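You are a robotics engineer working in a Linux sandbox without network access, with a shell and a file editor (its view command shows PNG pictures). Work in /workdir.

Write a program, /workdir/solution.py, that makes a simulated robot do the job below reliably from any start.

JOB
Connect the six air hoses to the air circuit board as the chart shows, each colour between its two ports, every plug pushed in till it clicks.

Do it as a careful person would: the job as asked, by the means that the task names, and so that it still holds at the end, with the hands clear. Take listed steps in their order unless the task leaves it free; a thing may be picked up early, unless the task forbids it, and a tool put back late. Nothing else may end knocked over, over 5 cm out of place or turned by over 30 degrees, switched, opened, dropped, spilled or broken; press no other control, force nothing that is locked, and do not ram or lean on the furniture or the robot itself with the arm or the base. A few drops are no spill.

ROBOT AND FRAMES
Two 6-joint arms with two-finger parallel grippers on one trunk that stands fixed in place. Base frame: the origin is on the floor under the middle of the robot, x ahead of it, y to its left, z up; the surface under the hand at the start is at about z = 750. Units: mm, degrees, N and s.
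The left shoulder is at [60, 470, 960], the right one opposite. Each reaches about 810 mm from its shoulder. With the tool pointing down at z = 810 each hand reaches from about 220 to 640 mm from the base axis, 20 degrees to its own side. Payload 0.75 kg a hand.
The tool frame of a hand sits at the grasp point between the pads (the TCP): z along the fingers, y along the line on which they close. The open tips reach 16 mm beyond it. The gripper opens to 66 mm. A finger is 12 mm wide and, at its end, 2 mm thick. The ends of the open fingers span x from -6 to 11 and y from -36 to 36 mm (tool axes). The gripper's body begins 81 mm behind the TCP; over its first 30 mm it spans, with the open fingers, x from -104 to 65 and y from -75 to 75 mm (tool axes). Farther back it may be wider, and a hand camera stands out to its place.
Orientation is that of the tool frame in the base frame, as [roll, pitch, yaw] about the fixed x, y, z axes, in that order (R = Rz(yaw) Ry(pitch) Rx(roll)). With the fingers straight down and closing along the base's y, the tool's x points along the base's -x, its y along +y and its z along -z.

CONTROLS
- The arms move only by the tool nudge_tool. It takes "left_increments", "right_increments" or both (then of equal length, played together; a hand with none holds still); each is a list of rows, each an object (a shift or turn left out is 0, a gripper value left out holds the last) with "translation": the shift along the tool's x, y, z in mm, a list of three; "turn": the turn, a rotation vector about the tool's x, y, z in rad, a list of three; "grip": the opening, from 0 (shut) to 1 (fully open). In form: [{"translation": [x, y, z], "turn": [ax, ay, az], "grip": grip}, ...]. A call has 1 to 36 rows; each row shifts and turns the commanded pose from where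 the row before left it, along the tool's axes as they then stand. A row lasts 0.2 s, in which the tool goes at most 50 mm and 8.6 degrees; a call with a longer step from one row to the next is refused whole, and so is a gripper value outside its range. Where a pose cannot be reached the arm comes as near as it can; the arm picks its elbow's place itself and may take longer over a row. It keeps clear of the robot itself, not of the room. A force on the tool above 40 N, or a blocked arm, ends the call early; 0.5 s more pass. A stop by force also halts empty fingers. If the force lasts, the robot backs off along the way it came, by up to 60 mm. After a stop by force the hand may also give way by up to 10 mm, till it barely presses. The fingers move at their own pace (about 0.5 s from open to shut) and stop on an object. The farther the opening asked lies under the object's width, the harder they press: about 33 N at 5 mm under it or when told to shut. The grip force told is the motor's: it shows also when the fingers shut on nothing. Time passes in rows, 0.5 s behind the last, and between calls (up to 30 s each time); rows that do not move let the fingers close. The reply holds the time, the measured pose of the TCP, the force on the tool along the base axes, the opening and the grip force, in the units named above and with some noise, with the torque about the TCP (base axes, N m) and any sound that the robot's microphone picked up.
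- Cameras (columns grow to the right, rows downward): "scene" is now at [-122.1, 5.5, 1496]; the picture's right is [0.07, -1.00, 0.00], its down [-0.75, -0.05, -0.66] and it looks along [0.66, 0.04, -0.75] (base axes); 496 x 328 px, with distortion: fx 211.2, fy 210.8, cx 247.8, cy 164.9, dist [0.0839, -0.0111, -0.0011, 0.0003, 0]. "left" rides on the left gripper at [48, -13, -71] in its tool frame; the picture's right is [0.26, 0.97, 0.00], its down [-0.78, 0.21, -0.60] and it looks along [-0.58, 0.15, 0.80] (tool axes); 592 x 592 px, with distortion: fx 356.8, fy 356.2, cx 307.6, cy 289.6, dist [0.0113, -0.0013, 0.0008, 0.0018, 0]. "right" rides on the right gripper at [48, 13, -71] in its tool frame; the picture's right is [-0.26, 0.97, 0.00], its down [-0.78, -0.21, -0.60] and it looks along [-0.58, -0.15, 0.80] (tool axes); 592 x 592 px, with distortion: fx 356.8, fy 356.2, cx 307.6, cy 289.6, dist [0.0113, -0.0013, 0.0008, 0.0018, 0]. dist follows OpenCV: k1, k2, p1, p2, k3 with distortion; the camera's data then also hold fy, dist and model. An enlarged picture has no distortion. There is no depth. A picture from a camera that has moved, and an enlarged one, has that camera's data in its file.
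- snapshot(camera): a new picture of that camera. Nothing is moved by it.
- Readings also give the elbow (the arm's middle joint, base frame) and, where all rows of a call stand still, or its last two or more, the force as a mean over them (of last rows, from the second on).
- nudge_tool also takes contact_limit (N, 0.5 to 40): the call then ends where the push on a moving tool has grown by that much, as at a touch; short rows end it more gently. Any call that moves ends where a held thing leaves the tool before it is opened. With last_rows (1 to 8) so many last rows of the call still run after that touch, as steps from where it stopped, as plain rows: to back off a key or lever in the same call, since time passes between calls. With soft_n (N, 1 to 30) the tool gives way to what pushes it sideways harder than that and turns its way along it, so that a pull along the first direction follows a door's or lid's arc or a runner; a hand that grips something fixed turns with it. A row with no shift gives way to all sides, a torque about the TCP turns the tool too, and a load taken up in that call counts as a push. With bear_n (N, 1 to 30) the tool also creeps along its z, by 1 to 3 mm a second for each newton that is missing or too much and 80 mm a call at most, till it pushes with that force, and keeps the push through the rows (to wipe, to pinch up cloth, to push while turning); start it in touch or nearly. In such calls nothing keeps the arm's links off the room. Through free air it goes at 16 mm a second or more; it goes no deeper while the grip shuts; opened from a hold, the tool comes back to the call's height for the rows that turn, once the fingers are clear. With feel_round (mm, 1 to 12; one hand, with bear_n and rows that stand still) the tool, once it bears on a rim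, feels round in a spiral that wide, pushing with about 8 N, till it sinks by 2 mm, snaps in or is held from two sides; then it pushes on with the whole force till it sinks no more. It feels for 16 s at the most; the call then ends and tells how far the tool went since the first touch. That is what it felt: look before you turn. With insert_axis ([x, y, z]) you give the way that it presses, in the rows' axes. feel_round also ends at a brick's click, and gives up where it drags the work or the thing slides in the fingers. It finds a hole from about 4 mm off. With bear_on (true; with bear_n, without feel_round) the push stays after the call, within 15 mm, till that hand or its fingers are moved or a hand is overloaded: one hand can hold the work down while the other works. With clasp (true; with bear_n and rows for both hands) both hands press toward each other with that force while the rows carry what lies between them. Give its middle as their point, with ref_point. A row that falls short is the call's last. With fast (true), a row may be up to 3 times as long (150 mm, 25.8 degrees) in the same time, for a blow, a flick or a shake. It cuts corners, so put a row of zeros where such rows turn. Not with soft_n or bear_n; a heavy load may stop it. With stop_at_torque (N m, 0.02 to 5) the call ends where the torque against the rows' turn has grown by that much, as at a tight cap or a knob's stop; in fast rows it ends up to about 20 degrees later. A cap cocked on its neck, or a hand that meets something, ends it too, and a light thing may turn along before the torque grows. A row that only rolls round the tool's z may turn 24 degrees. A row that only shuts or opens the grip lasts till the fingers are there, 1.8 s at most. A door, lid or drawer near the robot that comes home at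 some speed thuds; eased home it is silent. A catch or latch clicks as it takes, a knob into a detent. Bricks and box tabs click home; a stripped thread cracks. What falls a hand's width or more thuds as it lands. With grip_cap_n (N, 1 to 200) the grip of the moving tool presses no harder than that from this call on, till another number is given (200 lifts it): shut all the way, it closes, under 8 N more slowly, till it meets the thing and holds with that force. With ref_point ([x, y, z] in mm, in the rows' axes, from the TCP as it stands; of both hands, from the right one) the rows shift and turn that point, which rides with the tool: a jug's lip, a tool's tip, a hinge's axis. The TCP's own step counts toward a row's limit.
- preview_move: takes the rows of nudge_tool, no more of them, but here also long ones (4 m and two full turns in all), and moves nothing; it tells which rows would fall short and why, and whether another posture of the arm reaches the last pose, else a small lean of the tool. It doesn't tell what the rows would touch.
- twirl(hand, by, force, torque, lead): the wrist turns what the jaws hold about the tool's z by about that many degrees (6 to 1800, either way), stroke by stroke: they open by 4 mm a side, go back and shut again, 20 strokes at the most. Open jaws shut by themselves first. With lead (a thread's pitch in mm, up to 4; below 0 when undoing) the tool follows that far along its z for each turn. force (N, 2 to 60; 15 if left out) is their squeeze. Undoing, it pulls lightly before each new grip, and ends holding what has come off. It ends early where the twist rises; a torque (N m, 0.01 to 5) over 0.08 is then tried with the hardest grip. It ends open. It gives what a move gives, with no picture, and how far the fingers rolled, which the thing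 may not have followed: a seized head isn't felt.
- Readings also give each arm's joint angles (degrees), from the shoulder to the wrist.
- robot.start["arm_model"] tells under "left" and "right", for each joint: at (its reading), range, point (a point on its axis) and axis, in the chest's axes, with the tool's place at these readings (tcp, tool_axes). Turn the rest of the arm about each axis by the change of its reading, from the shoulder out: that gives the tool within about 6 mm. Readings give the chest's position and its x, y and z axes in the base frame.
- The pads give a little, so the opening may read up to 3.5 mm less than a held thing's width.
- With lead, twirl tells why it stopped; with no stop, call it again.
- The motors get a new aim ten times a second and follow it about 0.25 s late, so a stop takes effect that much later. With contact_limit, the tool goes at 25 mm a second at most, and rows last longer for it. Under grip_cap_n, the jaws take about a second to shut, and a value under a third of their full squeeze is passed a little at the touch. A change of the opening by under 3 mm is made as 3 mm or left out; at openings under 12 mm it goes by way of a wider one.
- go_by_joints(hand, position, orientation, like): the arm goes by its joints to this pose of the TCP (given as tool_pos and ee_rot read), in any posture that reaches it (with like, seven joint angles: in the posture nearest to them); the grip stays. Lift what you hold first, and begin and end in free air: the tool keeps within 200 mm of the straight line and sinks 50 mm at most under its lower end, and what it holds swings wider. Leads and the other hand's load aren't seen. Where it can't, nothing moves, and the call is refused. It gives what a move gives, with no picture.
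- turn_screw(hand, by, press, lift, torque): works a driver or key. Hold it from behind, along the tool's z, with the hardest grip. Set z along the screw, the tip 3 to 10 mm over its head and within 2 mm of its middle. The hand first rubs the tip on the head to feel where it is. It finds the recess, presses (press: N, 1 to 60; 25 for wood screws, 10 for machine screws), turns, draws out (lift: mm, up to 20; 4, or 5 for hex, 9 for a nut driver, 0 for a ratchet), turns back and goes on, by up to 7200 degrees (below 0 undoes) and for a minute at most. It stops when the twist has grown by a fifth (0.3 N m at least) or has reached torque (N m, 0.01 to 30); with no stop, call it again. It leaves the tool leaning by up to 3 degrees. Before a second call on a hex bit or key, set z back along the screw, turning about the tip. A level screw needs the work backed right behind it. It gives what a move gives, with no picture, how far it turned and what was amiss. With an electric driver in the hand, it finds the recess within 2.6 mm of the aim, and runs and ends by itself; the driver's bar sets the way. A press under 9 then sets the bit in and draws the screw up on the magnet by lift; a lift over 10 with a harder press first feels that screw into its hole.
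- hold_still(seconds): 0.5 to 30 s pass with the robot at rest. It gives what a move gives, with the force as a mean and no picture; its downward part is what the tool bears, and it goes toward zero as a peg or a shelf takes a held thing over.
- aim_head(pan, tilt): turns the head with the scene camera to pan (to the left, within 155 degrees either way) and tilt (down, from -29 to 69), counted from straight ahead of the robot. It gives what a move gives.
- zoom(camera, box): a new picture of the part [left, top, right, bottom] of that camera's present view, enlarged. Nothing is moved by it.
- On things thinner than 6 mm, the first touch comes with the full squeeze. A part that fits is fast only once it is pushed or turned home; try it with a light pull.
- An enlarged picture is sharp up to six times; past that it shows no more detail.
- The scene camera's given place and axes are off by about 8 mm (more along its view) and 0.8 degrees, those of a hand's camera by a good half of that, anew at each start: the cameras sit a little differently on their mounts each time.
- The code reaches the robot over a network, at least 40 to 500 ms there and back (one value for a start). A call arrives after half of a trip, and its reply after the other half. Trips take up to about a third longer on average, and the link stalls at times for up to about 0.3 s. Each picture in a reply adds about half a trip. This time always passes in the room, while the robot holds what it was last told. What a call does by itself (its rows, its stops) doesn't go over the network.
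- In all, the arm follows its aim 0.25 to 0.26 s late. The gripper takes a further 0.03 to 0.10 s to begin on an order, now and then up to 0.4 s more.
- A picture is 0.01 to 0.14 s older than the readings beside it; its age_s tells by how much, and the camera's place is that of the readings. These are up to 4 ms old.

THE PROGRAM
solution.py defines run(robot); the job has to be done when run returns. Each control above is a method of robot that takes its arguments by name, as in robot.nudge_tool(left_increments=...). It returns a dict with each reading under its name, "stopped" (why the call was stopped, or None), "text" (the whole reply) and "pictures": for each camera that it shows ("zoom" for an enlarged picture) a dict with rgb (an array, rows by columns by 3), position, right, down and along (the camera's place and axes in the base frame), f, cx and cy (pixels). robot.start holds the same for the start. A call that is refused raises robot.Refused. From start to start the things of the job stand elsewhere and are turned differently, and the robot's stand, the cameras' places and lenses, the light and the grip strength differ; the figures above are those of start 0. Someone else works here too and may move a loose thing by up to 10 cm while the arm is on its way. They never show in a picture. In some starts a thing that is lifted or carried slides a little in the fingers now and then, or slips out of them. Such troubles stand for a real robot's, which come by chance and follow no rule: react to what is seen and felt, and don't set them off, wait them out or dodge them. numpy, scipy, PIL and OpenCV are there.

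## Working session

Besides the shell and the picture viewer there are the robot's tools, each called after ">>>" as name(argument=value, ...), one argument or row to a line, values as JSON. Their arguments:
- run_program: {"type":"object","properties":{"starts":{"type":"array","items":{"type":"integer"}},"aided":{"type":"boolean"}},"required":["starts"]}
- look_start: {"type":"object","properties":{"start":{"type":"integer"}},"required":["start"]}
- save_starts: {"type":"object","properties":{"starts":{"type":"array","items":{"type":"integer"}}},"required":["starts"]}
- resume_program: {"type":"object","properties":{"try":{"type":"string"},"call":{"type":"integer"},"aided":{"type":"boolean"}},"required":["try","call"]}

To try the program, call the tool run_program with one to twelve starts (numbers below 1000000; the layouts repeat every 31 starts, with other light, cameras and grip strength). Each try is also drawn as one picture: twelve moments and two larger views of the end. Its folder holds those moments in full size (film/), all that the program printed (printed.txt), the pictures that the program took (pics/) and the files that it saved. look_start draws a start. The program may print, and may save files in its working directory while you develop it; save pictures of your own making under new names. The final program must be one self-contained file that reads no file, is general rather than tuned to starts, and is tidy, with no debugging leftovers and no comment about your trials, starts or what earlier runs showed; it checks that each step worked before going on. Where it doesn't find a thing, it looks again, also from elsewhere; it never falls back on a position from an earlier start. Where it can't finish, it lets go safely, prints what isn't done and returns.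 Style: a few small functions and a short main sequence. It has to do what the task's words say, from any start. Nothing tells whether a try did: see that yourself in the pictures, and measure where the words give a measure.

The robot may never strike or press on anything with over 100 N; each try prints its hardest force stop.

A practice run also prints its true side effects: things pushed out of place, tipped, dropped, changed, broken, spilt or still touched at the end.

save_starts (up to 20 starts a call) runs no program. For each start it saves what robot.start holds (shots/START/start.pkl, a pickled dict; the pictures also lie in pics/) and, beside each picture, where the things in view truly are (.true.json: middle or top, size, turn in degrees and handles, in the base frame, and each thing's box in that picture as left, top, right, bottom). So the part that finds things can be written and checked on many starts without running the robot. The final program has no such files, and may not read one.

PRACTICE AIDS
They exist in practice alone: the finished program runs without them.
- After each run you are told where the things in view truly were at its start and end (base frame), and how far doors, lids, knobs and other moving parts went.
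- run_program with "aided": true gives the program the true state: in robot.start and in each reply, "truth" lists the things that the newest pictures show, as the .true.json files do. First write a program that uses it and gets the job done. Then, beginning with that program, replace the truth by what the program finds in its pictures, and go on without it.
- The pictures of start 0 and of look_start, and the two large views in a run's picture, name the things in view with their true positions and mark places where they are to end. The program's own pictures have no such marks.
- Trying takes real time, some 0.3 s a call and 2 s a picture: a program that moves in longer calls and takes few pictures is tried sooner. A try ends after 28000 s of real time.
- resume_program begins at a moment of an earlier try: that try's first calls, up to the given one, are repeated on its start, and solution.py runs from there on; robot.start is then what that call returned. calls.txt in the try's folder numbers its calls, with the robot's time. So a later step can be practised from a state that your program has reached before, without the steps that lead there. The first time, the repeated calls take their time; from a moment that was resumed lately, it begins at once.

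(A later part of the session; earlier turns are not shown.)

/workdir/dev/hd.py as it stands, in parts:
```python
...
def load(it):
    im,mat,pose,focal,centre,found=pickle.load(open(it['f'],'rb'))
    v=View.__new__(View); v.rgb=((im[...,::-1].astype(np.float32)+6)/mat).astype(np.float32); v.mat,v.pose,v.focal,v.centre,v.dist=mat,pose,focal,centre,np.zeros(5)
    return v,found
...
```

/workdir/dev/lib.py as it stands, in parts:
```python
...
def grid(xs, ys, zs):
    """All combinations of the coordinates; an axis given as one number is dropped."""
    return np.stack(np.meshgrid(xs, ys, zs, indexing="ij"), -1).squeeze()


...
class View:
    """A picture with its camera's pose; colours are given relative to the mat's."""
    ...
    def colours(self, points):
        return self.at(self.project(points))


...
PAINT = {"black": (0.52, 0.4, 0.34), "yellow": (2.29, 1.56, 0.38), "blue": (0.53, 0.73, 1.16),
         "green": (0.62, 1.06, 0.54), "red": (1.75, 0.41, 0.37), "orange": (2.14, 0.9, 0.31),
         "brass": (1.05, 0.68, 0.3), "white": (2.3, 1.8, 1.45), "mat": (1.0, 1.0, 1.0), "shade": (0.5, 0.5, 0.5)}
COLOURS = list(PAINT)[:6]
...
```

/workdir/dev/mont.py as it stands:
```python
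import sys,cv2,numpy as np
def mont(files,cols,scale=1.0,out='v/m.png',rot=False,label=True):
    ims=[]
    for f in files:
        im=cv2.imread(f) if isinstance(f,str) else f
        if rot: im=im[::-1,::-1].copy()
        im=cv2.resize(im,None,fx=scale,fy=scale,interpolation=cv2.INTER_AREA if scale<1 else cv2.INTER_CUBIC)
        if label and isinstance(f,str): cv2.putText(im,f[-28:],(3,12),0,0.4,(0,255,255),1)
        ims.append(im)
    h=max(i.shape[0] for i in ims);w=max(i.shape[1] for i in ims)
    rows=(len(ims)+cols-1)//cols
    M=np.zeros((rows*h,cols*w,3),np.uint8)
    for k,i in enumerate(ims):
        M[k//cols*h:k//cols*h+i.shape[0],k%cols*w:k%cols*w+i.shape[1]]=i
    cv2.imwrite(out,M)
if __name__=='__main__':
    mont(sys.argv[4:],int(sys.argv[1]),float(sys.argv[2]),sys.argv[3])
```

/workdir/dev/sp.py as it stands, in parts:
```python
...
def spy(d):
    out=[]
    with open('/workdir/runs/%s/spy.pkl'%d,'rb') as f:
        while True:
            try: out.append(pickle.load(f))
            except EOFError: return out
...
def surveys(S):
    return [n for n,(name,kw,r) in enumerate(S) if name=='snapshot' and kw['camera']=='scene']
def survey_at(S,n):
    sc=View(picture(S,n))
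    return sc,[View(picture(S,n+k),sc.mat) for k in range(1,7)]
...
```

```bash
cd /workdir && cat src/e_plug.py; cat dev/dbg.py; cat dev/fin.py dev/dg.py dev/pl.py dev/sp.py
```

```text
# ---------------------------------------------------------------- the plugs
# A plug's frame: origin at its tip, x along it toward the tip.

PAINT = {"black": (0.52, 0.4, 0.34), "yellow": (2.29, 1.56, 0.38), "blue": (0.53, 0.73, 1.16),
         "green": (0.62, 1.06, 0.54), "red": (1.75, 0.41, 0.37), "orange": (2.14, 0.9, 0.31),
         "brass": (1.05, 0.68, 0.3), "white": (2.3, 1.8, 1.45), "mat": (1.0, 1.0, 1.0), "shade": (0.5, 0.5, 0.5)}
COLOURS = list(PAINT)[:6]
PLUG_RADIUS = 6.0
BODY = (-28, 0, 0)


def shares(rgb):
    """How far each pixel looks like each of the paints, from 0 to 1."""
    def looks(colour):
        return np.concatenate([chroma(colour), 0.09 * np.log(colour.sum(-1, keepdims=True) + 0.01)], -1)
    seen = looks(rgb)
    likes = np.stack([np.exp(-((seen - paint) ** 2).sum(-1) / 0.07 ** 2)
                      for paint in looks(np.array(list(PAINT.values()), np.float32))], -1)
    return np.minimum(1.3 * likes / (likes.sum(-1, keepdims=True) + 0.01), 1)


def facing(poses, view):
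    """These plug poses, rolled so that their z points toward the camera."""
    poses = np.array(poses)
    side = np.cross(view.pose[:3, 3] - poses[..., :3, 3], poses[..., :3, 0])
    poses[..., :3, 1] = side / norm(side, axis=-1, keepdims=True)
    poses[..., :3, 2] = np.cross(poses[..., :3, 0], poses[..., :3, 1])
    return poses


def pixels_on(view, poses, points):
    """Where these points show, on a plug at each of the poses."""
    poses = facing(poses, view)
    return view.project(points @ poses[:, :3, :3].transpose(0, 2, 1) + poses[:, None, :3, 3]).astype(np.float32)


def patch(xs, ys, radius=0.0):
    points = grid(xs, ys, 0.0).reshape(-1, 3)
    points[:, 2] = np.sqrt(np.maximum(radius ** 2 - points[:, 1] ** 2, 0))
    return points


def arcs(x, radius, first, last, count):
    """Points round a plug on both sides, at angles counted from the side that faces the camera."""
    angles = np.radians(np.outer((1, -1), np.linspace(first, last, count)).ravel())
    return np.c_[np.full(2 * count, x), radius * np.sin(angles), radius * np.cos(angles)]


# Patches on and beside a plug, each rated by its shares of the plug's colour, brass and mat, plus a constant.
PLUG_LOOKS = ((patch(np.arange(-37, -19, 3.4), (-4.8, -2.4, 0, 2.4, 4.8), 6), (1, 0, 0, 0)),
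              (patch(np.arange(-37, -19, 3.4), (-9, -7.2, 7.2, 9)), (-1.3, 0, 0, 1)),
              (patch((-18, -15.5, -13), (-4.5, -2, 2, 4.5), 6), (-0.1, 1, 0, 0.1)),
              (patch((-49, -45, -41), (-1, 1), 2), (0.6, 0, 0, 0.4)),
              (patch((-48, -44), (-6.5, -5, 5, 6.5)), (-0.8, -0.3, 0, 1)),
              (patch((-9, -6, -3), (-5, -3.5, 0, 3.5, 5)), (-0.6, -0.8, 0, 1)),
              (patch((-40, -25, -10, 5), (-18, -13, 13, 18)), (0, 0, 0.9, 0.1)))
PORT_LOOKS = ((patch(np.arange(-37, -19, 3.4), (-3.5, 0, 3.5), 6), (1, 0, 0, 0)),
              (arcs(-38.5, 5.2, 80, 150, 5), (1, 0, 0, 0)),
              (arcs(-38, 7.2, 110, 150, 5), (-0.9, 0, 0, 1)),
              (patch((-46, -44), (-1.5, 1.5), 2.9), (0.7, 0, 0, 0.3)),
              (patch((-47, -45), (-5, -4, 4, 5)), (-0.7, 0, 0, 1)),
              (patch((-22, -20.5), (-3, 0, 3), 6), (0.7, 0, 0, 0.3)),
              (patch((-17.5, -15.5, -13.5), (-3, 0, 3), 6), (-0.25, 0.7, 0, 0.3)))


def plug_scores(view, colour, poses, looks=PLUG_LOOKS):
    """How well a plug of this colour at each of the poses explains the picture, up to 1."""
    layers = np.dstack([view.shares[..., [COLOURS.index(colour), 6]], view.shares[..., 8:].sum(-1).clip(0, 1)])
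    scores = 1
    for points, weights in looks:
        seen = cv2.remap(layers, pixels_on(view, poses, points), None, cv2.INTER_LINEAR).mean(1)
        scores = scores * np.maximum(seen @ weights[:3] + weights[3], 0.01)
    return scores


def varied(pose, *ranges):
    """A plug's pose under all combinations of these three shifts and three turns about its body."""
    return pose @ shift(-27) @ twist(np.array(list(itertools.product(*ranges)), float)) @ shift(27)


def climb(score, pose, steps, rounds):
    """Tries poses round this one, in ever finer steps."""
    for _ in range(rounds):
        poses = varied(pose, *[(-2 * s, -s, 0, s, 2 * s) if s else (0,) for s in steps])
        scores = score(poses)
        pose, steps = poses[scores.argmax()], np.divide(steps, 2)
    return pose, scores.max()


def find_plugs(view, colour, xs, ys):
    """The plugs of this colour that lie on the table within these bounds, with their scores."""
    plane = grid(np.arange(*xs, 2.0), np.arange(*ys, 2.0), TABLE_Z + PLUG_RADIUS)
    own = cv2.remap(view.shares[..., COLOURS.index(colour)], view.project(plane).astype(np.float32), None, 1)
    thick = cv2.GaussianBlur(own, (0, 0), 2) - cv2.GaussianBlur(own, (0, 0), 6)
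    turns = np.array([frame(rot("z", yaw)) @ shift(x) for yaw in range(0, 360, 12) for x in (24, 29, 34)])
    found = []
    for middle in plane[(thick > 0.25) & (thick == cv2.dilate(thick, np.ones((7, 7))))]:
        poses = shift(*middle) @ turns
        pose = poses[plug_scores(view, colour, poses).argmax()]
        found.append(climb(lambda tried: plug_scores(view, colour, tried), pose, (2, 1.5, 0, 0, 0, 6), 3))
    return [(pose, score) for pose, score in found if score > 0.1]


def plug_outline():
    """Points on the edges of a plug that is seen from behind, and the directions of these edges."""
    rings = np.vstack([arcs(x, radius, 6, last, count) for x, radius, last, count in (
        (-45.5, 2.9, 110, 6), (-39.7, 3.9, 90, 5), (-37.6, 6, 145, 12), (-18.5, 5.8, 66, 9), (-11.6, 5.7, 66, 7),
        (-0.7, 2.6, 70, 3))])
    sides = np.vstack([patch(range(-36, -20, 3), (-6, 6)), patch([-44.5], (-3.1, 3.1)), patch([-43], (-3.35, 3.35))])
    along_rings = np.cross((1, 0, 0), rings) / norm(rings[:, 1:], axis=1, keepdims=True)
    return np.vstack([rings, sides]), np.vstack([along_rings, 0 * sides + (1, 0, 0)])


def edge_maps(view):
    """How clearly an edge runs near each pixel, for each of twelve directions."""
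    down, right = np.gradient(cv2.GaussianBlur(np.log(view.rgb + 0.1), (0, 0), 2), axis=(0, 1))
    slopes = np.float32([norm(down * np.cos(a) - right * np.sin(a), axis=-1) for a in np.arange(12) * np.pi / 12])
    clear = ((slopes - 2 * np.roll(slopes, 6, axis=0)) / 0.015).clip(0, 1)
    return np.array([cv2.blur(cv2.dilate(layer, np.ones((5, 5))), (7, 7)) for layer in clear])


def edge_scores(view, edges, poses):
    """How much of a plug's outline lies on edges, for each of these poses."""
    points, tangents = plug_outline()
    pixels, ahead = (pixels_on(view, poses, these) for these in (points, points + tangents))
    run, rise = np.moveaxis(ahead - pixels, -1, 0)
    cols, rows = np.moveaxis(np.int32(pixels).clip(0, min(edges.shape[1:]) - 1), -1, 0)
    return edges[np.int32(np.round(np.arctan2(rise, run) * 12 / np.pi)) % 12, rows, cols].mean(1)


def trace_edges(view, pose):
    """Moves a plug's pose till its outline lies on the picture's edges; also gives the share that does."""
    points, tangents = plug_outline()
    scale = view.focal[0] / norm(apply(pose, (-25, 0, 0)) - view.pose[:3, 3])
    change = np.zeros(6)

    def outline(x, nudge=0.0):
        return view.project(apply(facing(pose @ shift(-27) @ twist(x) @ shift(27), view), points + nudge * tangents))
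    for reach in (1.5, 1.0, 0.6):
        pixels = outline(change)
        normals = (outline(change, 0.1) - pixels)[:, ::-1] * (1, -1)
        normals *= scale / norm(normals, axis=1, keepdims=True)
        offsets = np.arange(-reach, reach + 0.01, 0.05)
        seen = cv2.GaussianBlur(view.at(pixels[:, None] + offsets[:, None] * normals[:, None]), (9, 1), 2)
        slopes = norm(np.gradient(seen, axis=1), axis=-1) / (norm(seen, axis=-1).mean(1, keepdims=True) + 0.3)
        best = (slopes * np.exp(-0.5 * (offsets / reach) ** 2)).argmax(1)
        trust = np.clip(slopes[range(len(best)), best] / 0.03, 0, 1) * (abs(offsets[best]) < reach - 0.1)

        def misses(x):
            return trust * (((outline(x) - pixels) * normals).sum(1) / scale ** 2 - offsets[best])
        change = solve(misses, change, np.array([5, 2, 5, 1, 10, 5]), reach / 5)
    return pose @ shift(-27) @ twist(change) @ shift(27), np.mean((abs(misses(change)) < 0.15) & (trust > 0.5))


# ---- development aids
import pickle, time
np.set_printoptions(precision=1, suppress=True, linewidth=200)
LOG = open('notes.txt', 'w')
COUNT, CALL = [0], [0]
def note(*a, pic=None):
    print('  #%d' % CALL[0], *a, file=LOG, flush=True)
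    if pic:
        v, pose = pic; COUNT[0] += 1
        im = np.clip(v.rgb*v.mat-6, 0, 255).astype('u1')[..., ::-1].copy()
        pickle.dump((im, v.mat, v.pose, v.focal, v.centre, pose), open('held%02d.pkl' % COUNT[0], 'wb'))
        for x in v.project(apply(facing(pose, v), np.vstack([plug_outline()[0], arcs(-1, 2.7, 0, 180, 12)]))):
            cv2.circle(im, tuple(int(u*4) for u in x), 8, (255, 0, 255), -1, shift=2)
        cv2.imwrite('held%02d.jpg' % COUNT[0], im[::-1, ::-1])
def note_step(robot, s, job):
    arms, board, _, _, seated, failed, _ = job
    if s is None: print('NO STEP', file=LOG, flush=True); return
    roll = lambda m: round(np.degrees(np.arctan2(m[2, 1], m[2, 2])))
    t = max(a.reply['time_s'] for a in arms)
    print('STEP #%d t=%.0f' % (CALL[0], t), s.colour, PORT_NAMES[s.port], s.arm.side, 'cost %.1f' % s.cost, (s.plug@shift(-23))[:2, 3], round(heading(s.plug)),
          'tilt', round(np.degrees(np.arcsin(s.hold[2, 0]))), 'roll', roll(s.lean), 'SKEW'*int(abs(heading(s.lean))>5), 'RELAY'+' REV'*int(s.hold[0,0]>0) if s.goal is None else roll(inv(board)@s.goal), 'INPORT'*int(s.plug[2,3]>780), 'seated', len(seated), 'failed', len(failed), file=LOG, flush=True)
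import glob, json, os
RESUME = None
class Spy:
    """Logs all calls; with RESUME = (run, call) the first calls are answered from that run's log."""
    def __init__(self, robot):
        self.robot, self.Refused, self.start, self.n, self.old = robot, robot.Refused, robot.start, 0, []
        self.file = open('spy.pkl', 'wb')
        if RESUME:
            self.old = load_spy(RESUME[0])[:RESUME[1] + 1]; self.start = self.restore(self.old[0][2])
        self.record('start', {}, self.start)
    def restore(self, r):
        return dict(r, pictures={k: dict(p, rgb=cv2.imdecode(p['rgb'], 1)) for k, p in r.get('pictures', {}).items()})
    def record(self, name, kw, r):
        if r is not None:
            r = dict(r, pictures={k: dict(p, rgb=cv2.imencode('.png', p['rgb'], [cv2.IMWRITE_PNG_COMPRESSION, 1])[1]) for k, p in r.get('pictures', {}).items()})
        pickle.dump((name, kw, r), self.file); self.file.flush()
    def __getattr__(self, name):
        def call(**kw):
            self.n += 1; CALL[0] = self.n
            if self.n < len(self.old):
                assert self.old[self.n][0] == name, (self.n, name, self.old[self.n][0])
                pickle.dump(self.old[self.n], self.file)
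                if self.old[self.n][2] is None: raise self.Refused('old')
                return self.restore(self.old[self.n][2])
            try: r = getattr(self.robot, name)(**kw)
            except self.Refused as e:
                self.record(name, kw, None); note('REFUSED', name, str(e)[:200]); raise
            self.record(name, kw, r)
            for l in r['text'].split('\n'):
                if l.startswith('heard'): note(l)
            return r
        return call
def load_spy(run):
    out = []
    with open(glob.glob('/workdir/runs/%03d_*/spy.pkl' % run)[0], 'rb') as f:
        while True:
            try: out.append(pickle.load(f))
            except EOFError: return out
main = run
def run(robot): main(Spy(robot))
_follow = Arm.follow
FOLLOW = open('follow.pkl', 'wb')
def follow(self, path, grip=None, free=True, extra=0.0):
    q0, leads = self.q, self.leads.copy()
    r = _follow(self, path, grip, free, extra)
    pickle.dump((CALL[0], self.side, q0, np.array(path), leads, free, extra, self.motor_angles(self.command), self.q, r), FOLLOW); FOLLOW.flush()
    return r
Arm.follow = follow
"""top view of the last survey of these runs"""
import sys; sys.path.insert(0,'/workdir/dev')
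from sp import *
from mont import mont
ims=[]
for d in sys.argv[1:]:
    d,_,k=d.partition(':')
    S=spy(d);B=board_of(d)
    ns=surveys(S); n=ns[-1] if not k else max(x for x in ns if x<=int(k))
    sc,vs=survey_at(S,n)
    P=apply(B,grid(np.arange(60,-300 if k else -190,-1.0),np.arange(320,-320,-1.0),-30))
    im=np.zeros(P.shape,np.float32)
    for v in (vs[0],vs[2],vs[1],vs[3],vs[5],vs[4]):
        c=v.colours(P); m=cv2.erode((c.min(-1)>0.01).astype('u1'),np.ones((5,5)))>0; im[m]=c[m]
    im=np.clip(im*sc.mat-6,0,255).astype('u1')[...,::-1].copy()
    cv2.putText(im,'%s #%d'%(d,n),(3,im.shape[0]-5),0,0.5,(0,255,255),1);ims.append(im)
mont(ims,2,1,'v/m.png')
"""digest: only steps that failed or needed retries. dg.py run [maxlines]"""
import sys,glob,re
for d in sorted(sum((glob.glob('/workdir/runs/%s*'%a if '_' not in a else '/workdir/runs/%s'%a) for a in sys.argv[1].split(',')),[])):
    L=open(d+'/notes.txt').read().split('\n');mx=int(sys.argv[2]) if len(sys.argv)>2 else 12
    blocks=[[]]
    for l in L:
        if l.startswith(('STEP','NO STEP')): blocks.append([])
        blocks[-1].append(l)
    print('==',d[14:],len(blocks)-1,'steps',open(d+'/printed.txt').read().strip()[-80:])
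    for b in blocks[1:]:
        t='\n'.join(b)
        good=t.count(' enter ')==1 and re.search(r'True pull',t) and not re.search('STOP|pop|search|REFUSED|False',t)
        if good: continue
        out=[]
        for l in b:
            if re.search(r' cal .*True| waits |heard: snap',l) or not l: continue
            l=re.sub(r'\s+',' ',l).replace('[ ','[').replace('np.float64','')
            if ' look ' in l: l=l.replace('array','')
            if 'STOP' in l: l=re.sub(r'STOP.*?hand\): (.{22}).*',r'STOP \1',l)
            if ' push ' in l: l=re.sub(r',-?\d+\.\d','',l)
            out.append(l.strip())
        print(out[0][5:]); 
        if mx: print('      ',' | '.join(out[1:mx])[:900])
"""offline planner on recorded surveys: pl.py run[:call] ..."""
import sys,time; sys.path.insert(0,'/workdir/dev')
from sp import *
CH={'black':[0,1],'yellow':[2,4],'blue':[3,7],'green':[5,6],'red':[8,11],'orange':[9,10]}
class R: pass
def setup(d):
    S=spy(d);B=board_of(d);r=R();r.start=dict(S[0][2],pictures={k:dict(p,rgb=cv2.imdecode(p['rgb'],1)) for k,p in S[0][2]['pictures'].items()})
    arms=[Arm(r,s) for s in ('left','right')]
    L=[l for l in open('/workdir/runs/%s/notes.txt'%d) if re.match(r'\s+#\d+ \[',l)]
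    for a,l in zip(arms,L): a.error=np.array(l.split('[')[1].split(']')[0].split(),float)
    return S,B,arms
if __name__=='__main__':
  for d in sys.argv[1:]:
    d,_,k=d.partition(':')
    S,B,arms=setup(d)
    for n in ([max(x for x in surveys(S) if x<=int(k))] if k else surveys(S)[1:]):
        sc,vs=survey_at(S,n)
        E=open_ports(vs,B)
        seated={p for c in CH for p in CH[c] if p not in E and plug_in_port(vs[3:],c,B@shift(*PORTS[p])) is not None}
        job=Job(arms,B,CH,0,seated,[],[]);W=[]
        lib.note=lambda *a:W.append(a[1]);t=time.time()
        s=plan(job,map_paints(vs),open_ends(job,vs))
        roll=lambda m: round(np.degrees(np.arctan2(m[2,1],m[2,2])))
        print(d,n,'%.1fs'%(time.time()-t),len(seated),s and (s.colour,PORT_NAMES[s.port],s.arm.side,round(float(s.cost),1),(s.plug@shift(-23))[:3,3],round(heading(s.plug)),roll(s.lean),round(heading(s.lean)),'RELAY'+' REV'*int(s.hold[0,0]>0) if s.goal is None else roll(s.goal)),W[0])
"""helpers on a run's spy log"""
import pickle,glob,re,sys,cv2,numpy as np
from lib import *
import lib
np.set_printoptions(precision=1,suppress=True,linewidth=190)
lib.note=lambda *a,**k:None
def spy(d):
    out=[]
    with open('/workdir/runs/%s/spy.pkl'%d,'rb') as f:
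        while True:
            try: out.append(pickle.load(f))
            except EOFError: return out
def picture(S,n):
    p=list(S[n][2]['pictures'].values())[0]
    return dict(p,rgb=cv2.imdecode(p['rgb'],1))
def board_of(d):
    l=[l for l in open('/workdir/runs/%s/notes.txt'%d) if ' board ' in l][-1]
    v=[float(x) for x in re.findall(r'-?\d+\.?\d*(?:e-?\d+)?',l.split('board')[1])]
    return frame(rot('z',v[3]),v[:3])  # in the uncorrected scene frame
def surveys(S):
    return [n for n,(name,kw,r) in enumerate(S) if name=='snapshot' and kw['camera']=='scene']
def survey_at(S,n):
    sc=View(picture(S,n))
    return sc,[View(picture(S,n+k),sc.mat) for k in range(1,7)]
def bgr(v): return np.clip(v.rgb*v.mat-6,0,255).astype('u1')[...,::-1].copy()
def show(S,side,a,b):
    for n in range(a,b+1):
        name,kw,r=S[n]
        rows=kw.get(side+'_increments')
        print(n,name[:5],(len(rows),[round(sum(x.get('translation',[0]*3)[k] for x in rows),1) for k in range(3)]) if rows else '',r and (r.get('time_s'),r.get(side+'_tool_pos'),r.get(side+'_force'),r.get(side+'_gripper_width')),r and [l[:90] for l in r['text'].split('\n') if l.startswith(('heard','stopped'))])
def fol(d):
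    out={}
    with open('/workdir/runs/%s/follow.pkl'%d,'rb') as f:
        while True:
            try: x=pickle.load(f); out[x[0]]=x
            except EOFError: return out
def sh(d,a,b):
    F=fol(d);print(d)
    for n in range(a,b+1):
        if n in F:
            _,side,q0,path,leads,free,extra,cmd,q,r=F[n]
            print(n,side[0],'dq',path[-1]-q0,'cmd-goal',cmd-path[-1],'err',q-path[-1],r)
```

```bash
cd /workdir && grep -n "STEP" runs/040_start8/notes.txt | cut -c1-200; python3 dev/fin.py 040_start8:447 040_start8:470 040_start8:520 040_start8:100; python3 dev/pl.py 040_start8:447
```

```text
18:STEP #40 t=39 black 1 left cost 4.9 [508.4 124.9] -90 tilt 25 roll 10  0  seated 0 failed 0
28:STEP #90 t=102 black G left cost 0.0 [507.5 390. ] 46 tilt 25 roll 0  0  seated 1 failed 0
38:STEP #142 t=162 blue P right cost 5.2 [ 520.2 -252.2] -72 tilt 25 roll 0  10  seated 2 failed 0
48:STEP #194 t=221 blue 3 left cost 1.8 [408.9 177.6] 54 tilt 25 roll 0  0  seated 3 failed 0
58:STEP #246 t=278 yellow 2 left cost 1.5 [428.9 209. ] 92 tilt 25 roll 0  0  seated 4 failed 0
68:STEP #295 t=335 yellow IN left cost 2.3 [410.8  19.6] -72 tilt 25 roll 0  0  seated 5 failed 0
78:STEP #345 t=392 green OUT left cost 3.0 [443.7 415.3] 58 tilt 25 roll 0  -10  seated 6 failed 0
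88:STEP #397 t=449 green X left cost 3.8 [312.7  86. ] 168 tilt 35 roll 0  -10  seated 7 failed 0
98:STEP #447 t=512 red DOWN right cost 1.6 [ 313.  -138.4] -50 tilt 25 roll 0  0  seated 8 failed 0
110:STEP #514 t=582 red A right cost 3.1 [ 236. -241.] -179 tilt 25 roll 0  0  seated 9 failed 0
122:NO STEP
040_start8 441 2.3s 8 ('red', 'DOWN', 'right', 1.7, array([ 317.6, -139.9,  756. ]), -50, 0, 0, 0) {'red-157': 32, 'orange80': 32, 'orange-195': 32}
```

View /workdir/v/m.png

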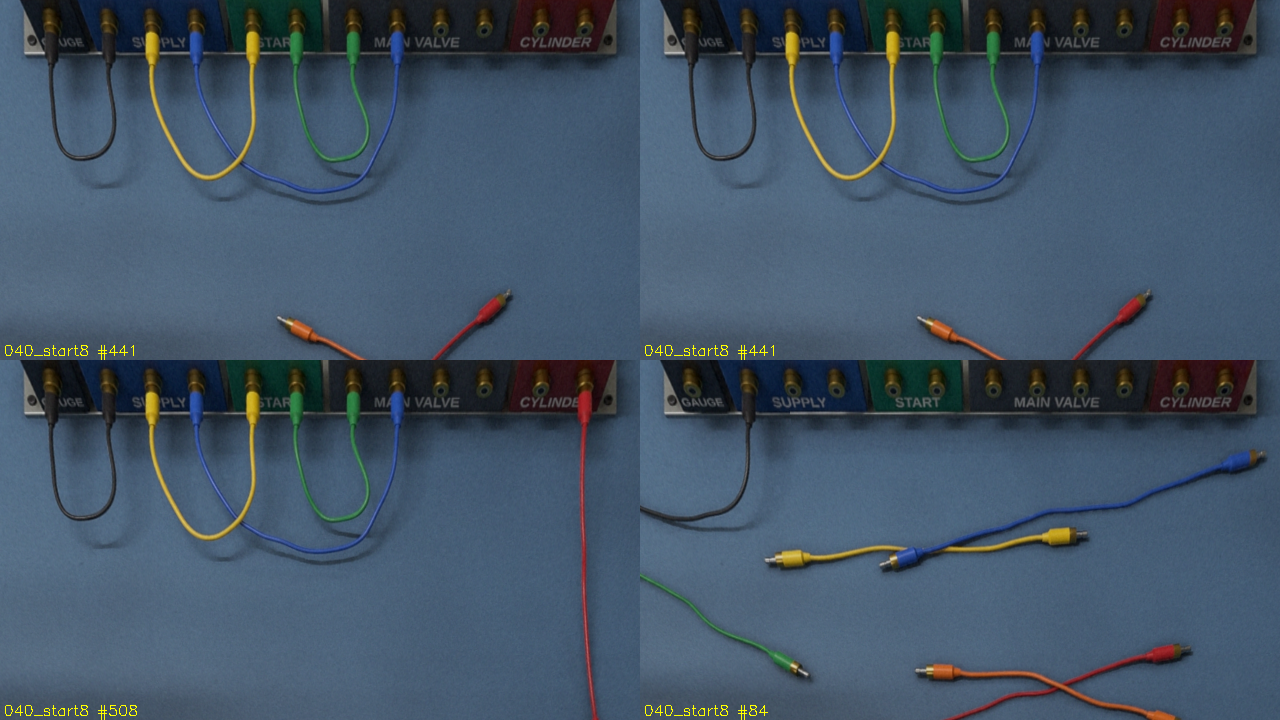

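```bash
cd /workdir && cat > dev/top.py <<'E'
"""top view of the whole mat at these surveys: top.py run:call ..."""
import sys; sys.path.insert(0,'/workdir/dev')
from sp import *
from mont import mont
ims=[]
for d in sys.argv[1:]:
    d,_,k=d.partition(':')
    S=spy(d)
    ns=surveys(S)
    for n in (ns[1:] if k=='all' else [ns[-1] if not k else max(x for x in ns if x<=int(k))]):
        sc,vs=survey_at(S,n)
        P=grid(np.arange(640,130,-1.6),np.arange(510,-510,-1.6),756)
        im=sc.colours(P)
        for v in (vs[0],vs[2],vs[1],vs[3],vs[5],vs[4]):
            c=v.colours(P); m=cv2.erode((c.min(-1)>0.01).astype('u1'),np.ones((5,5)))>0; im[m]=c[m]
        im=np.clip(im*sc.mat-6,0,255).astype('u1')[...,::-1].copy()
        cv2.putText(im,'%s #%d'%(d,n),(3,im.shape[0]-5),0,0.5,(0,255,255),1);ims.append(im)
mont(ims,2,1,'v/m.png')
E
python3 dev/top.py 040_start8:84 040_start8:345 040_start8:397 040_start8:447 040_start8:514 040_start8; sed -n 88,122p runs/040_start8/notes.txt | cut -c1-220
```

```text
STEP #397 t=449 green X left cost 3.8 [312.7  86. ] 168 tilt 35 roll 0  -10  seated 7 failed 0
  #400 look (array([2.9, 0.4, 3. ]), 64)
  #409 down -2 [-1.3  0.8  2.8] [1.5, -1.3, 11.6]
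  #411 width 10.6
  #416 cal left 2 1.7 2.0 True
  #417 held [-0.4  0.6 -0.1 -0.2  0.5] 0.72 0.6
  #430 enter [-3.6 -0.4 -0.9] [ 1.6 -0.2  0.2] [ 7.2 -1.   0. ]
  #431 heard: snap
  #433 push 16:3.6,0.6 True pull -0.1
  #447 waits {'red-156': 32, 'orange79': 32, 'orange-193': 32}
STEP #447 t=512 red DOWN right cost 1.6 [ 313.  -138.4] -50 tilt 25 roll 0  0  seated 8 failed 0
  #450 look (array([ 0.4, -0.2,  1.5]), 76)
  #459 down -2 [-0.1  0.4  1.6] [-8.3, -14.7, 15.0]
  #461 width 11.0
  #465 heard: thud, thud
  #466 cal right 2 4.5 1.5 True
  #467 held [-0.9  0.   0.9  0.3 -0.5] 0.94 0.78
  #480 enter [-4.3 -1.5 -0.7] [-2.5  0.3 -0.7] [-2.3  0.4 -0.6]
  #493 enter [-4.2 -1.  -0.6] [ 0.2 -0.  -0.8] [ 5.7 -0.4 -1.1]
  #497 heard: snap
  #500 push 16:1.8,1.2 18:2.2,1.2 20:3.9,1.5 True pull -0.2
  #514 waits {'red-242': 0}
STEP #514 t=582 red A right cost 3.1 [ 236. -241.] -179 tilt 25 roll 0  0  seated 9 failed 0
  #517 look (array([ 6.4, -2.2, -3. ]), 33)
  #526 down -2 [-0.6 -0.3  1.8] [0.8, -2.2, 19.3]
  #528 width 11.0
  #533 cal right 2 1.0 1.6 True
  #534 held [-3.   0.5  0.8  0.2  0.5] 0.93 0.73
  #547 enter [-4.6  0.5 -0.6] [1.2 0.3 0.7] [6.1 0.5 0.5]
  #550 heard: snap
  #552 push 16:0.2,0.1 18:3.6,1.2 True pull 0.0
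  #566 waits {}
  #566 search None
  #590 waits {}
NO STEP
```

View /workdir/v/m.png

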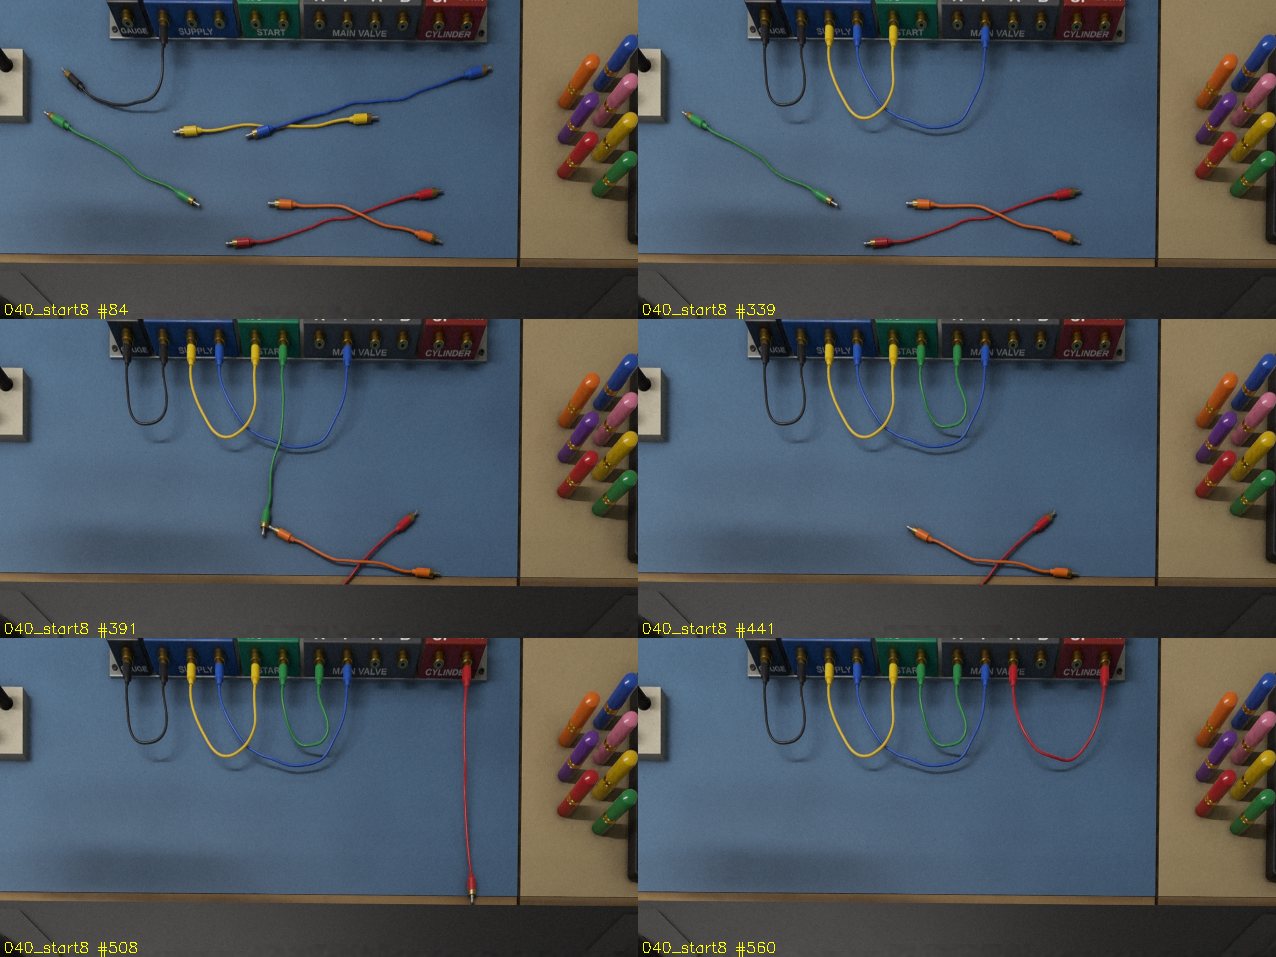

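```bash
cd /workdir && grep  "STEP" runs/040_start18/notes.txt | cut -c1-130; python3 dev/top.py 040_start18:45 040_start18:105 040_start18:175 040_start18:260 040_start18:500 040_start18:800 040_start18:1000 040_start18; sed -n 18,50p runs/040_start18/notes.txt | cut -c1-200
```

```text
STEP #40 t=39 yellow 2 left cost 1.7 [410.6 115. ] 87 tilt 25 roll 0  0  seated 0 failed 0
STEP #99 t=109 blue 3 left cost 12.1 [477.1  73.4] 93 tilt 15 roll -20  0  seated 1 failed 0
STEP #114 t=132 yellow IN left cost 1.5 [386.9 -96.9] -66 tilt 25 roll 0  -10  seated 1 failed 1
STEP #168 t=200 blue 3 left cost 8.7 [478.9 127.2] 84 tilt 25 roll -20  0  seated 2 failed 1
STEP #183 t=223 green OUT left cost 7.3 [284.2 236. ] 74 tilt 25 roll 0  -20  seated 2 failed 2
STEP #234 t=289 green X left cost 9.3 [260.7 -21.9] 166 tilt 25 roll 10  -30  seated 3 failed 2
STEP #288 t=362 blue P right cost 10.9 [ 490.5 -232. ] -89 tilt 15 roll 20  0  seated 4 failed 2
STEP #338 t=421 blue 3 left cost 2.0 [461.7  93.7] 51 tilt 25 roll 0  0  seated 5 failed 2
STEP #363 t=452 blue 3 left cost 1.4 [457.9  96.3] 53 tilt 35 roll 0  0  seated 5 failed 3
STEP #388 t=486 blue 3 left cost 0.7 [463.5  93. ] 50 tilt 25 roll 0  0  seated 5 failed 4
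STEP #413 t=518 blue 3 left cost 1.3 [459.9  96.2] 51 tilt 35 roll 0  0  seated 5 failed 5
STEP #438 t=550 blue 3 left cost 0.6 [458.6  96.5] 48 tilt 25 roll 0  0  seated 5 failed 6
STEP #463 t=584 blue 3 left cost 1.1 [459.3  95.8] 48 tilt 35 roll 0  0  seated 5 failed 7
STEP #488 t=616 blue 3 left cost 1.5 [463.1  92. ] 50 tilt 15 roll 0  0  seated 5 failed 8
STEP #514 t=651 red DOWN right cost 1.6 [ 336.1 -240.6] -81 tilt 25 roll 0  -10  seated 5 failed 9
STEP #565 t=708 red A right cost 1.5 [ 286.7 -151.6] 99 tilt 25 roll 0  0  seated 6 failed 9
STEP #620 t=773 black G left cost 0.0 [333.4 146.9] 80 tilt 25 roll 0  0  seated 7 failed 9
STEP #679 t=837 black 1 left cost 0.0 [290.5  81. ] -143 tilt 25 roll 0  0  seated 8 failed 9
STEP #730 t=900 orange UP right cost 2.1 [ 232.7 -289.4] -96 tilt 25 roll -10  0  seated 9 failed 9
STEP #785 t=959 orange B right cost 1.1 [ 276. -204.] 142 tilt 25 roll 0  0  seated 10 failed 9
STEP #850 t=1030 blue 3 right cost 9.4 [462.8  92.2] 50 tilt 35 roll 10  20  seated 11 failed 9
STEP #874 t=1058 blue 3 right cost 8.2 [462.2  90.8] 45 tilt 35 roll 10  20  seated 11 failed 10
STEP #898 t=1086 blue 3 left cost 1.5 [462.2  90.8] 45 tilt 15 roll 0  0  seated 11 failed 11
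STEP #923 t=1114 blue 3 right cost 8.6 [459.6  92.2] 50 tilt 35 roll 10  20  seated 11 failed 12
STEP #947 t=1140 blue 3 left cost 0.7 [457.8  91.1] 47 tilt 25 roll 0  0  seated 11 failed 13
STEP #972 t=1167 blue 3 right cost 7.7 [463.9  87. ] 47 tilt 35 roll 10  20  seated 11 failed 14
STEP #996 t=1194 blue 3 left cost 1.4 [463.9  87. ] 47 tilt 35 roll 0  0  seated 11 failed 15
STEP #1021 t=1223 blue 3 left cost 1.5 [461.9  87.7] 48 tilt 15 roll 0  0  seated 11 failed 16
STEP #1047 t=1250 blue 3 right cost 7.5 [465.8  85.2] 45 tilt 35 roll 10  20  seated 11 failed 17
STEP #1071 t=1278 blue 3 left cost 2.8 [466.   85.5] 45 tilt 25 roll 0  0  seated 11 failed 18
STEP #40 t=39 yellow 2 left cost 1.7 [410.6 115. ] 87 tilt 25 roll 0  0  seated 0 failed 0
  #43 look (array([-0.1,  2.2,  3. ]), 57)
  #52 down -2 [0.4 0.5 1. ] [-8.6, 10.5, 4.5]
  #54 width 10.8
  #59 cal left 3 0.6 0.9 True
  #60 held [-0.1  0.4  1.5 -0.7  1.3] 0.88 0.67
  #73 enter [-2.5 -1.4  0.4] [0.8 0.1 0.4] [5.3 0.  0.3]
  #82 heard: snap
  #85 push 16:0.4,0.2 18:0.8,0.4 20:2.4,1.1 22:2.7,1.1 24:4.9,2.0 True pull 0.0
  #99 waits {'black-114': 40, 'black169': 40, 'yellow-118': 35, 'blue-255': 36, 'blue150': 36, 'blue96': 15, 'green258': 40, 'green-19': 40, 'red-263': 40, 'red88': 40, 'red-114': 40, 'orange-301': 40
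STEP #99 t=109 blue 3 left cost 12.1 [477.1  73.4] 93 tilt 15 roll -20  0  seated 1 failed 0
  #102 look
  #114 waits {'black-114': 40, 'black169': 40, 'yellow-118': 0, 'blue-255': 36, 'blue150': 36, 'green258': 40, 'green-18': 40, 'red-263': 40, 'red88': 40, 'red-113': 40, 'orange-300': 40, 'orange-18':
STEP #114 t=132 yellow IN left cost 1.5 [386.9 -96.9] -66 tilt 25 roll 0  -10  seated 1 failed 1
  #117 look (array([-0.2, -2.3, -0. ]), 65)
  #127 down -6 [ 0.8  0.8 -0.1] [-9.3, 15.2, 10.6]
  #129 width 10.8
  #134 cal left 4 2.7 1.5 True
  #135 held [-0.1  0.1  0.7  0.9  0.5] 0.85 0.68
  #148 enter [-4.5  0.2 -1.3] [ 1.8 -0.5  0.2] [ 5.9 -0.6  0.3]
  #150 heard: snap
  #154 push 16:2.1,1.2 18:4.3,1.0 True pull -0.0
  #168 waits {'black-114': 40, 'black169': 40, 'blue-256': 28, 'blue150': 28, 'blue0': 31, 'green258': 32, 'green-18': 32, 'red-263': 40, 'red88': 40, 'red-114': 40, 'orange-301': 40, 'orange-18': 40}
STEP #168 t=200 blue 3 left cost 8.7 [478.9 127.2] 84 tilt 25 roll -20  0  seated 2 failed 1
  #171 look (array([-72.2,   1.5, 175.5]), 17)
  #183 waits {'black-114': 40, 'black169': 40, 'blue-255': 28, 'blue151': 28, 'blue0': 31, 'blue-31': 31, 'green258': 32, 'green-18': 32, 'red-263': 40, 'red88': 40, 'red-114': 40, 'orange-300': 40, '
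STEP #183 t=223 green OUT left cost 7.3 [284.2 236. ] 74 tilt 25 roll 0  -20  seated 2 failed 2
  #186 look (array([0.6, 0.8, 1.5]), 65)
  #196 down -6 [0.4 0.  0.6] [-8.6, 8.4, 22.7]
  #198 width 10.8
  #203 cal left 4 1.4 1.5 True
  #204 held [-0.8  0.3  2.2 -2.1  0.8] 0.87 0.71
  #217 enter [-4.2  0.5 -0.6] [ 0.9 -0.1  0. ] [ 6.2 -0.3 -0. ]
```

View /workdir/v/m.png

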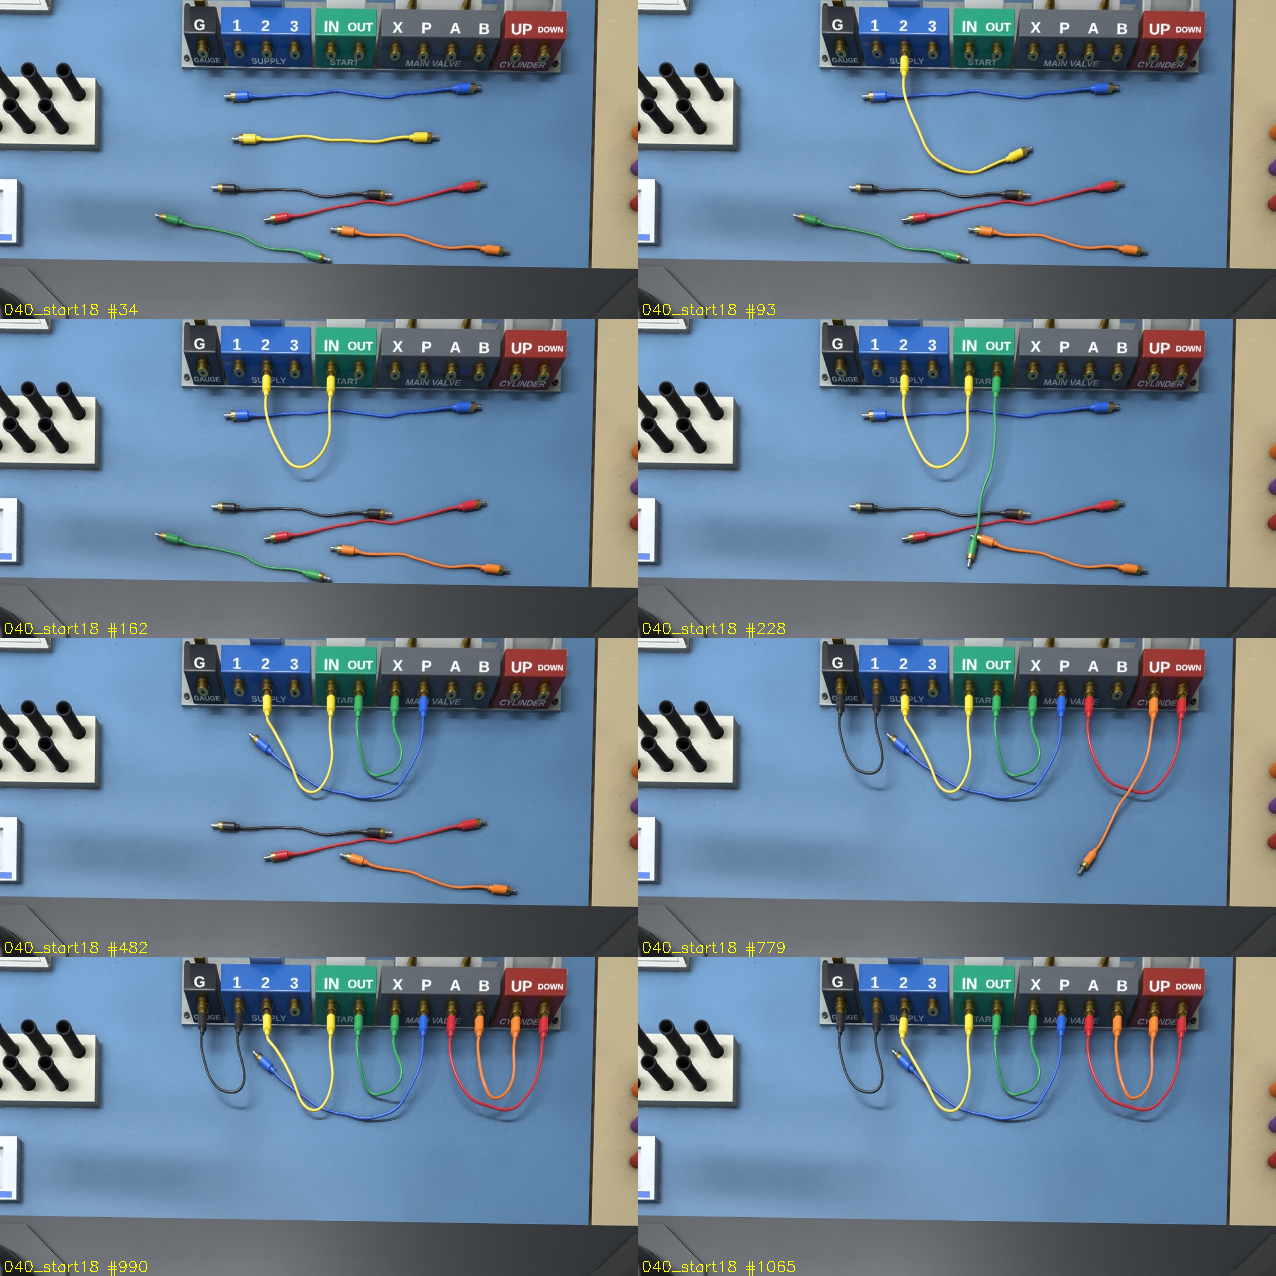

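```bash
cd /workdir && ls shots | tr '\n' ' '; ls shots/0 shots/0/pics; cat dev/mont.py; python3 - <<'E'
import json
t=json.load(open('/workdir/shots/0/pics/000_scene.true.json'))
print(type(t)); 
for x in (t if isinstance(t,list) else t.get('things',t))[:30]: print(str(x)[:200])
E
sed -n 1,18p runs/040_start18/notes.txt | tail -2 | cut -c1-400; ls runs/040_start18
```

```text
0 1 10 11 12 13 14 15 16 17 18 19 2 20 21 22 23 24 25 26 27 28 29 3 30 4 5 6 7 8 9 shots/0:
pics
start.pkl

shots/0/pics:
000_left.json
000_left.png
000_left.true.json
000_right.json
000_right.png
000_right.true.json
000_scene.json
000_scene.png
000_scene.true.json
import sys,cv2,numpy as np
def mont(files,cols,scale=1.0,out='v/m.png',rot=False,label=True):
    ims=[]
    for f in files:
        im=cv2.imread(f) if isinstance(f,str) else f
        if rot: im=im[::-1,::-1].copy()
        im=cv2.resize(im,None,fx=scale,fy=scale,interpolation=cv2.INTER_AREA if scale<1 else cv2.INTER_CUBIC)
        if label and isinstance(f,str): cv2.putText(im,f[-28:],(3,12),0,0.4,(0,255,255),1)
        ims.append(im)
    h=max(i.shape[0] for i in ims);w=max(i.shape[1] for i in ims)
    rows=(len(ims)+cols-1)//cols
    M=np.zeros((rows*h,cols*w,3),np.uint8)
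    for k,i in enumerate(ims):
        M[k//cols*h:k//cols*h+i.shape[0],k%cols*w:k%cols*w+i.shape[1]]=i
    cv2.imwrite(out,M)
if __name__=='__main__':
    mont(sys.argv[4:],int(sys.argv[1]),float(sys.argv[2]),sys.argv[3])
<class 'dict'>
{'name': 'green air hose', 'centre': [339.0, 123.0, 753.0], 'corners': [[376.0, 30.0, 756.0], [301.0, 216.0, 756.0], [301.0, 216.0, 756.0], [376.0, 30.0, 756.0]], 'top_z': 756.0, 'box': [203, 191, 250
{'name': 'green hose plug', 'centre': [293.0, 235.0, 756.0], 'size': [12.0, 12.0, 46.0], 'yaw': -159.0, 'tilt': 90, 'foot_top_z': [750.0, 762.0], 'box': [191, 204, 203, 208]}
{'name': 'green hose plug', 'centre': [384.0, 11.0, 756.0], 'size': [12.0, 12.0, 46.0], 'yaw': 26.0, 'tilt': 90, 'foot_top_z': [750.0, 762.0], 'box': [250, 188, 260, 192]}
{'name': 'orange air hose', 'centre': [302.0, -140.0, 753.0], 'corners': [[315.0, -41.0, 756.0], [315.0, -41.0, 756.0], [287.0, -239.0, 756.0], [287.0, -239.0, 756.0]], 'top_z': 756.0, 'box': [268, 20
{'name': 'orange hose plug', 'centre': [318.0, -20.0, 756.0], 'size': [12.0, 12.0, 46.0], 'yaw': -17.0, 'tilt': 90, 'foot_top_z': [750.0, 762.0], 'box': [256, 202, 268, 207]}
{'name': 'orange hose plug', 'centre': [284.0, -260.0, 756.0], 'size': [12.0, 12.0, 46.0], 'yaw': 176.0, 'tilt': 90, 'foot_top_z': [750.0, 762.0], 'box': [320, 213, 334, 218]}
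{'name': 'red air hose', 'centre': [299.0, 7.0, 753.0], 'corners': [[350.0, 132.0, 757.0], [350.0, 132.0, 757.0], [254.0, -120.0, 756.0], [254.0, -120.0, 756.0]], 'top_z': 757.0, 'box': [225, 195, 288
{'name': 'red hose plug', 'centre': [359.0, 151.0, 756.0], 'size': [12.0, 12.0, 46.0], 'yaw': -120.0, 'tilt': 88, 'foot_top_z': [750.0, 763.0], 'box': [217, 190, 226, 196]}
{'name': 'red hose plug', 'centre': [247.0, -140.0, 756.0], 'size': [12.0, 12.0, 46.0], 'yaw': 94.0, 'tilt': 90, 'foot_top_z': [750.0, 762.0], 'box': [288, 220, 301, 226]}
{'name': 'black air hose', 'centre': [458.0, 238.0, 754.0], 'corners': [[500.0, 148.0, 757.0], [418.0, 330.0, 756.0], [418.0, 330.0, 756.0], [500.0, 148.0, 757.0]], 'top_z': 757.0, 'box': [182, 167, 2
{'name': 'black hose plug', 'centre': [410.0, 350.0, 756.0], 'size': [12.0, 12.0, 46.0], 'yaw': -159.0, 'tilt': 90, 'foot_top_z': [750.0, 762.0], 'box': [171, 179, 182, 184]}
{'name': 'black hose plug', 'centre': [510.0, 130.0, 756.0], 'size': [12.0, 12.0, 46.0], 'yaw': -62.0, 'tilt': 88, 'foot_top_z': [750.0, 763.0], 'box': [225, 164, 235, 168]}
{'name': 'blue air hose', 'centre': [406.0, 38.0, 753.0], 'corners': [[410.0, 198.0, 756.0], [410.0, 198.0, 756.0], [403.0, -122.0, 756.0], [403.0, -122.0, 756.0]], 'top_z': 756.0, 'box': [212, 183, 2
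{'name': 'blue hose plug', 'centre': [410.0, 219.0, 756.0], 'size': [12.0, 12.0, 46.0], 'yaw': 178.0, 'tilt': 90, 'foot_top_z': [750.0, 762.0], 'box': [202, 181, 213, 184]}
{'name': 'blue hose plug', 'centre': [403.0, -143.0, 756.0], 'size': [12.0, 12.0, 46.0], 'yaw': 177.0, 'tilt': 90, 'foot_top_z': [750.0, 762.0], 'box': [287, 187, 298, 190]}
{'name': 'yellow air hose', 'centre': [478.0, 117.0, 753.0], 'corners': [[485.0, 237.0, 756.0], [485.0, 237.0, 756.0], [471.0, -3.0, 756.0], [471.0, -3.0, 756.0]], 'top_z': 756.0, 'box': [207, 169, 25
  #40 waits {'black-114': 40, 'black169': 40, 'yellow-187': 21, 'yellow138': 21, 'blue-255': 21, 'blue150': 21, 'green258': 32, 'green-18': 32, 'red-263': 40, 'red88': 40, 'red-113': 40, 'orange-300': 40, 'orange-18': 40}
STEP #40 t=39 yellow 2 left cost 1.7 [410.6 115. ] 87 tilt 25 roll 0  0  seated 0 failed 0
calls.txt
film
film.png
follow.pkl
held01.jpg
held01.pkl
held02.jpg
held02.pkl
held03.jpg
held03.pkl
held04.jpg
held04.pkl
held05.jpg
held05.pkl
held06.jpg
held06.pkl
held07.jpg
held07.pkl
held08.jpg
held08.pkl
held09.jpg
held09.pkl
held10.jpg
held10.pkl
held11.jpg
held11.pkl
held12.jpg
held12.pkl
notes.txt
pics
printed.txt
solution.py
spy.pkl
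```

```bash
cd /workdir && cat > dev/all31.py <<'E'
import sys,json; sys.path.insert(0,'/workdir/dev')
from sp import *
from mont import mont
ims=[]
for k in range(31):
    st=pickle.load(open('shots/%d/start.pkl'%k,'rb'))
    sc=View(st['pictures']['scene'])
    P=grid(np.arange(640,150,-2.6),np.arange(510,-510,-2.6),756)
    im=np.clip(sc.colours(P)*sc.mat-6,0,255).astype('u1')[...,::-1].copy()
    t=json.load(open('shots/%d/pics/000_scene.true.json'%k)); t=t if isinstance(t,list) else t['things']
    for c in COLOURS:
        ps=[x['centre'] for x in t if x['name']==c+' hose plug']
        col=tuple(int(v) for v in np.clip(np.array(PAINT[c])*(70,100,130),0,255)[::-1])
        px=[(int((510-p[1])/2.6),int((640-p[0])/2.6)) for p in ps]
        for p in px: cv2.circle(im,p,4,col,-1)
        if len(px)==2: cv2.line(im,*px,col,1)
    cv2.putText(im,str(k),(3,im.shape[0]-5),0,0.6,(0,255,255),2);ims.append(im)
mont(ims,4,1,'v/m.png')
E
python3 dev/all31.py
```

```text
(no output)
```

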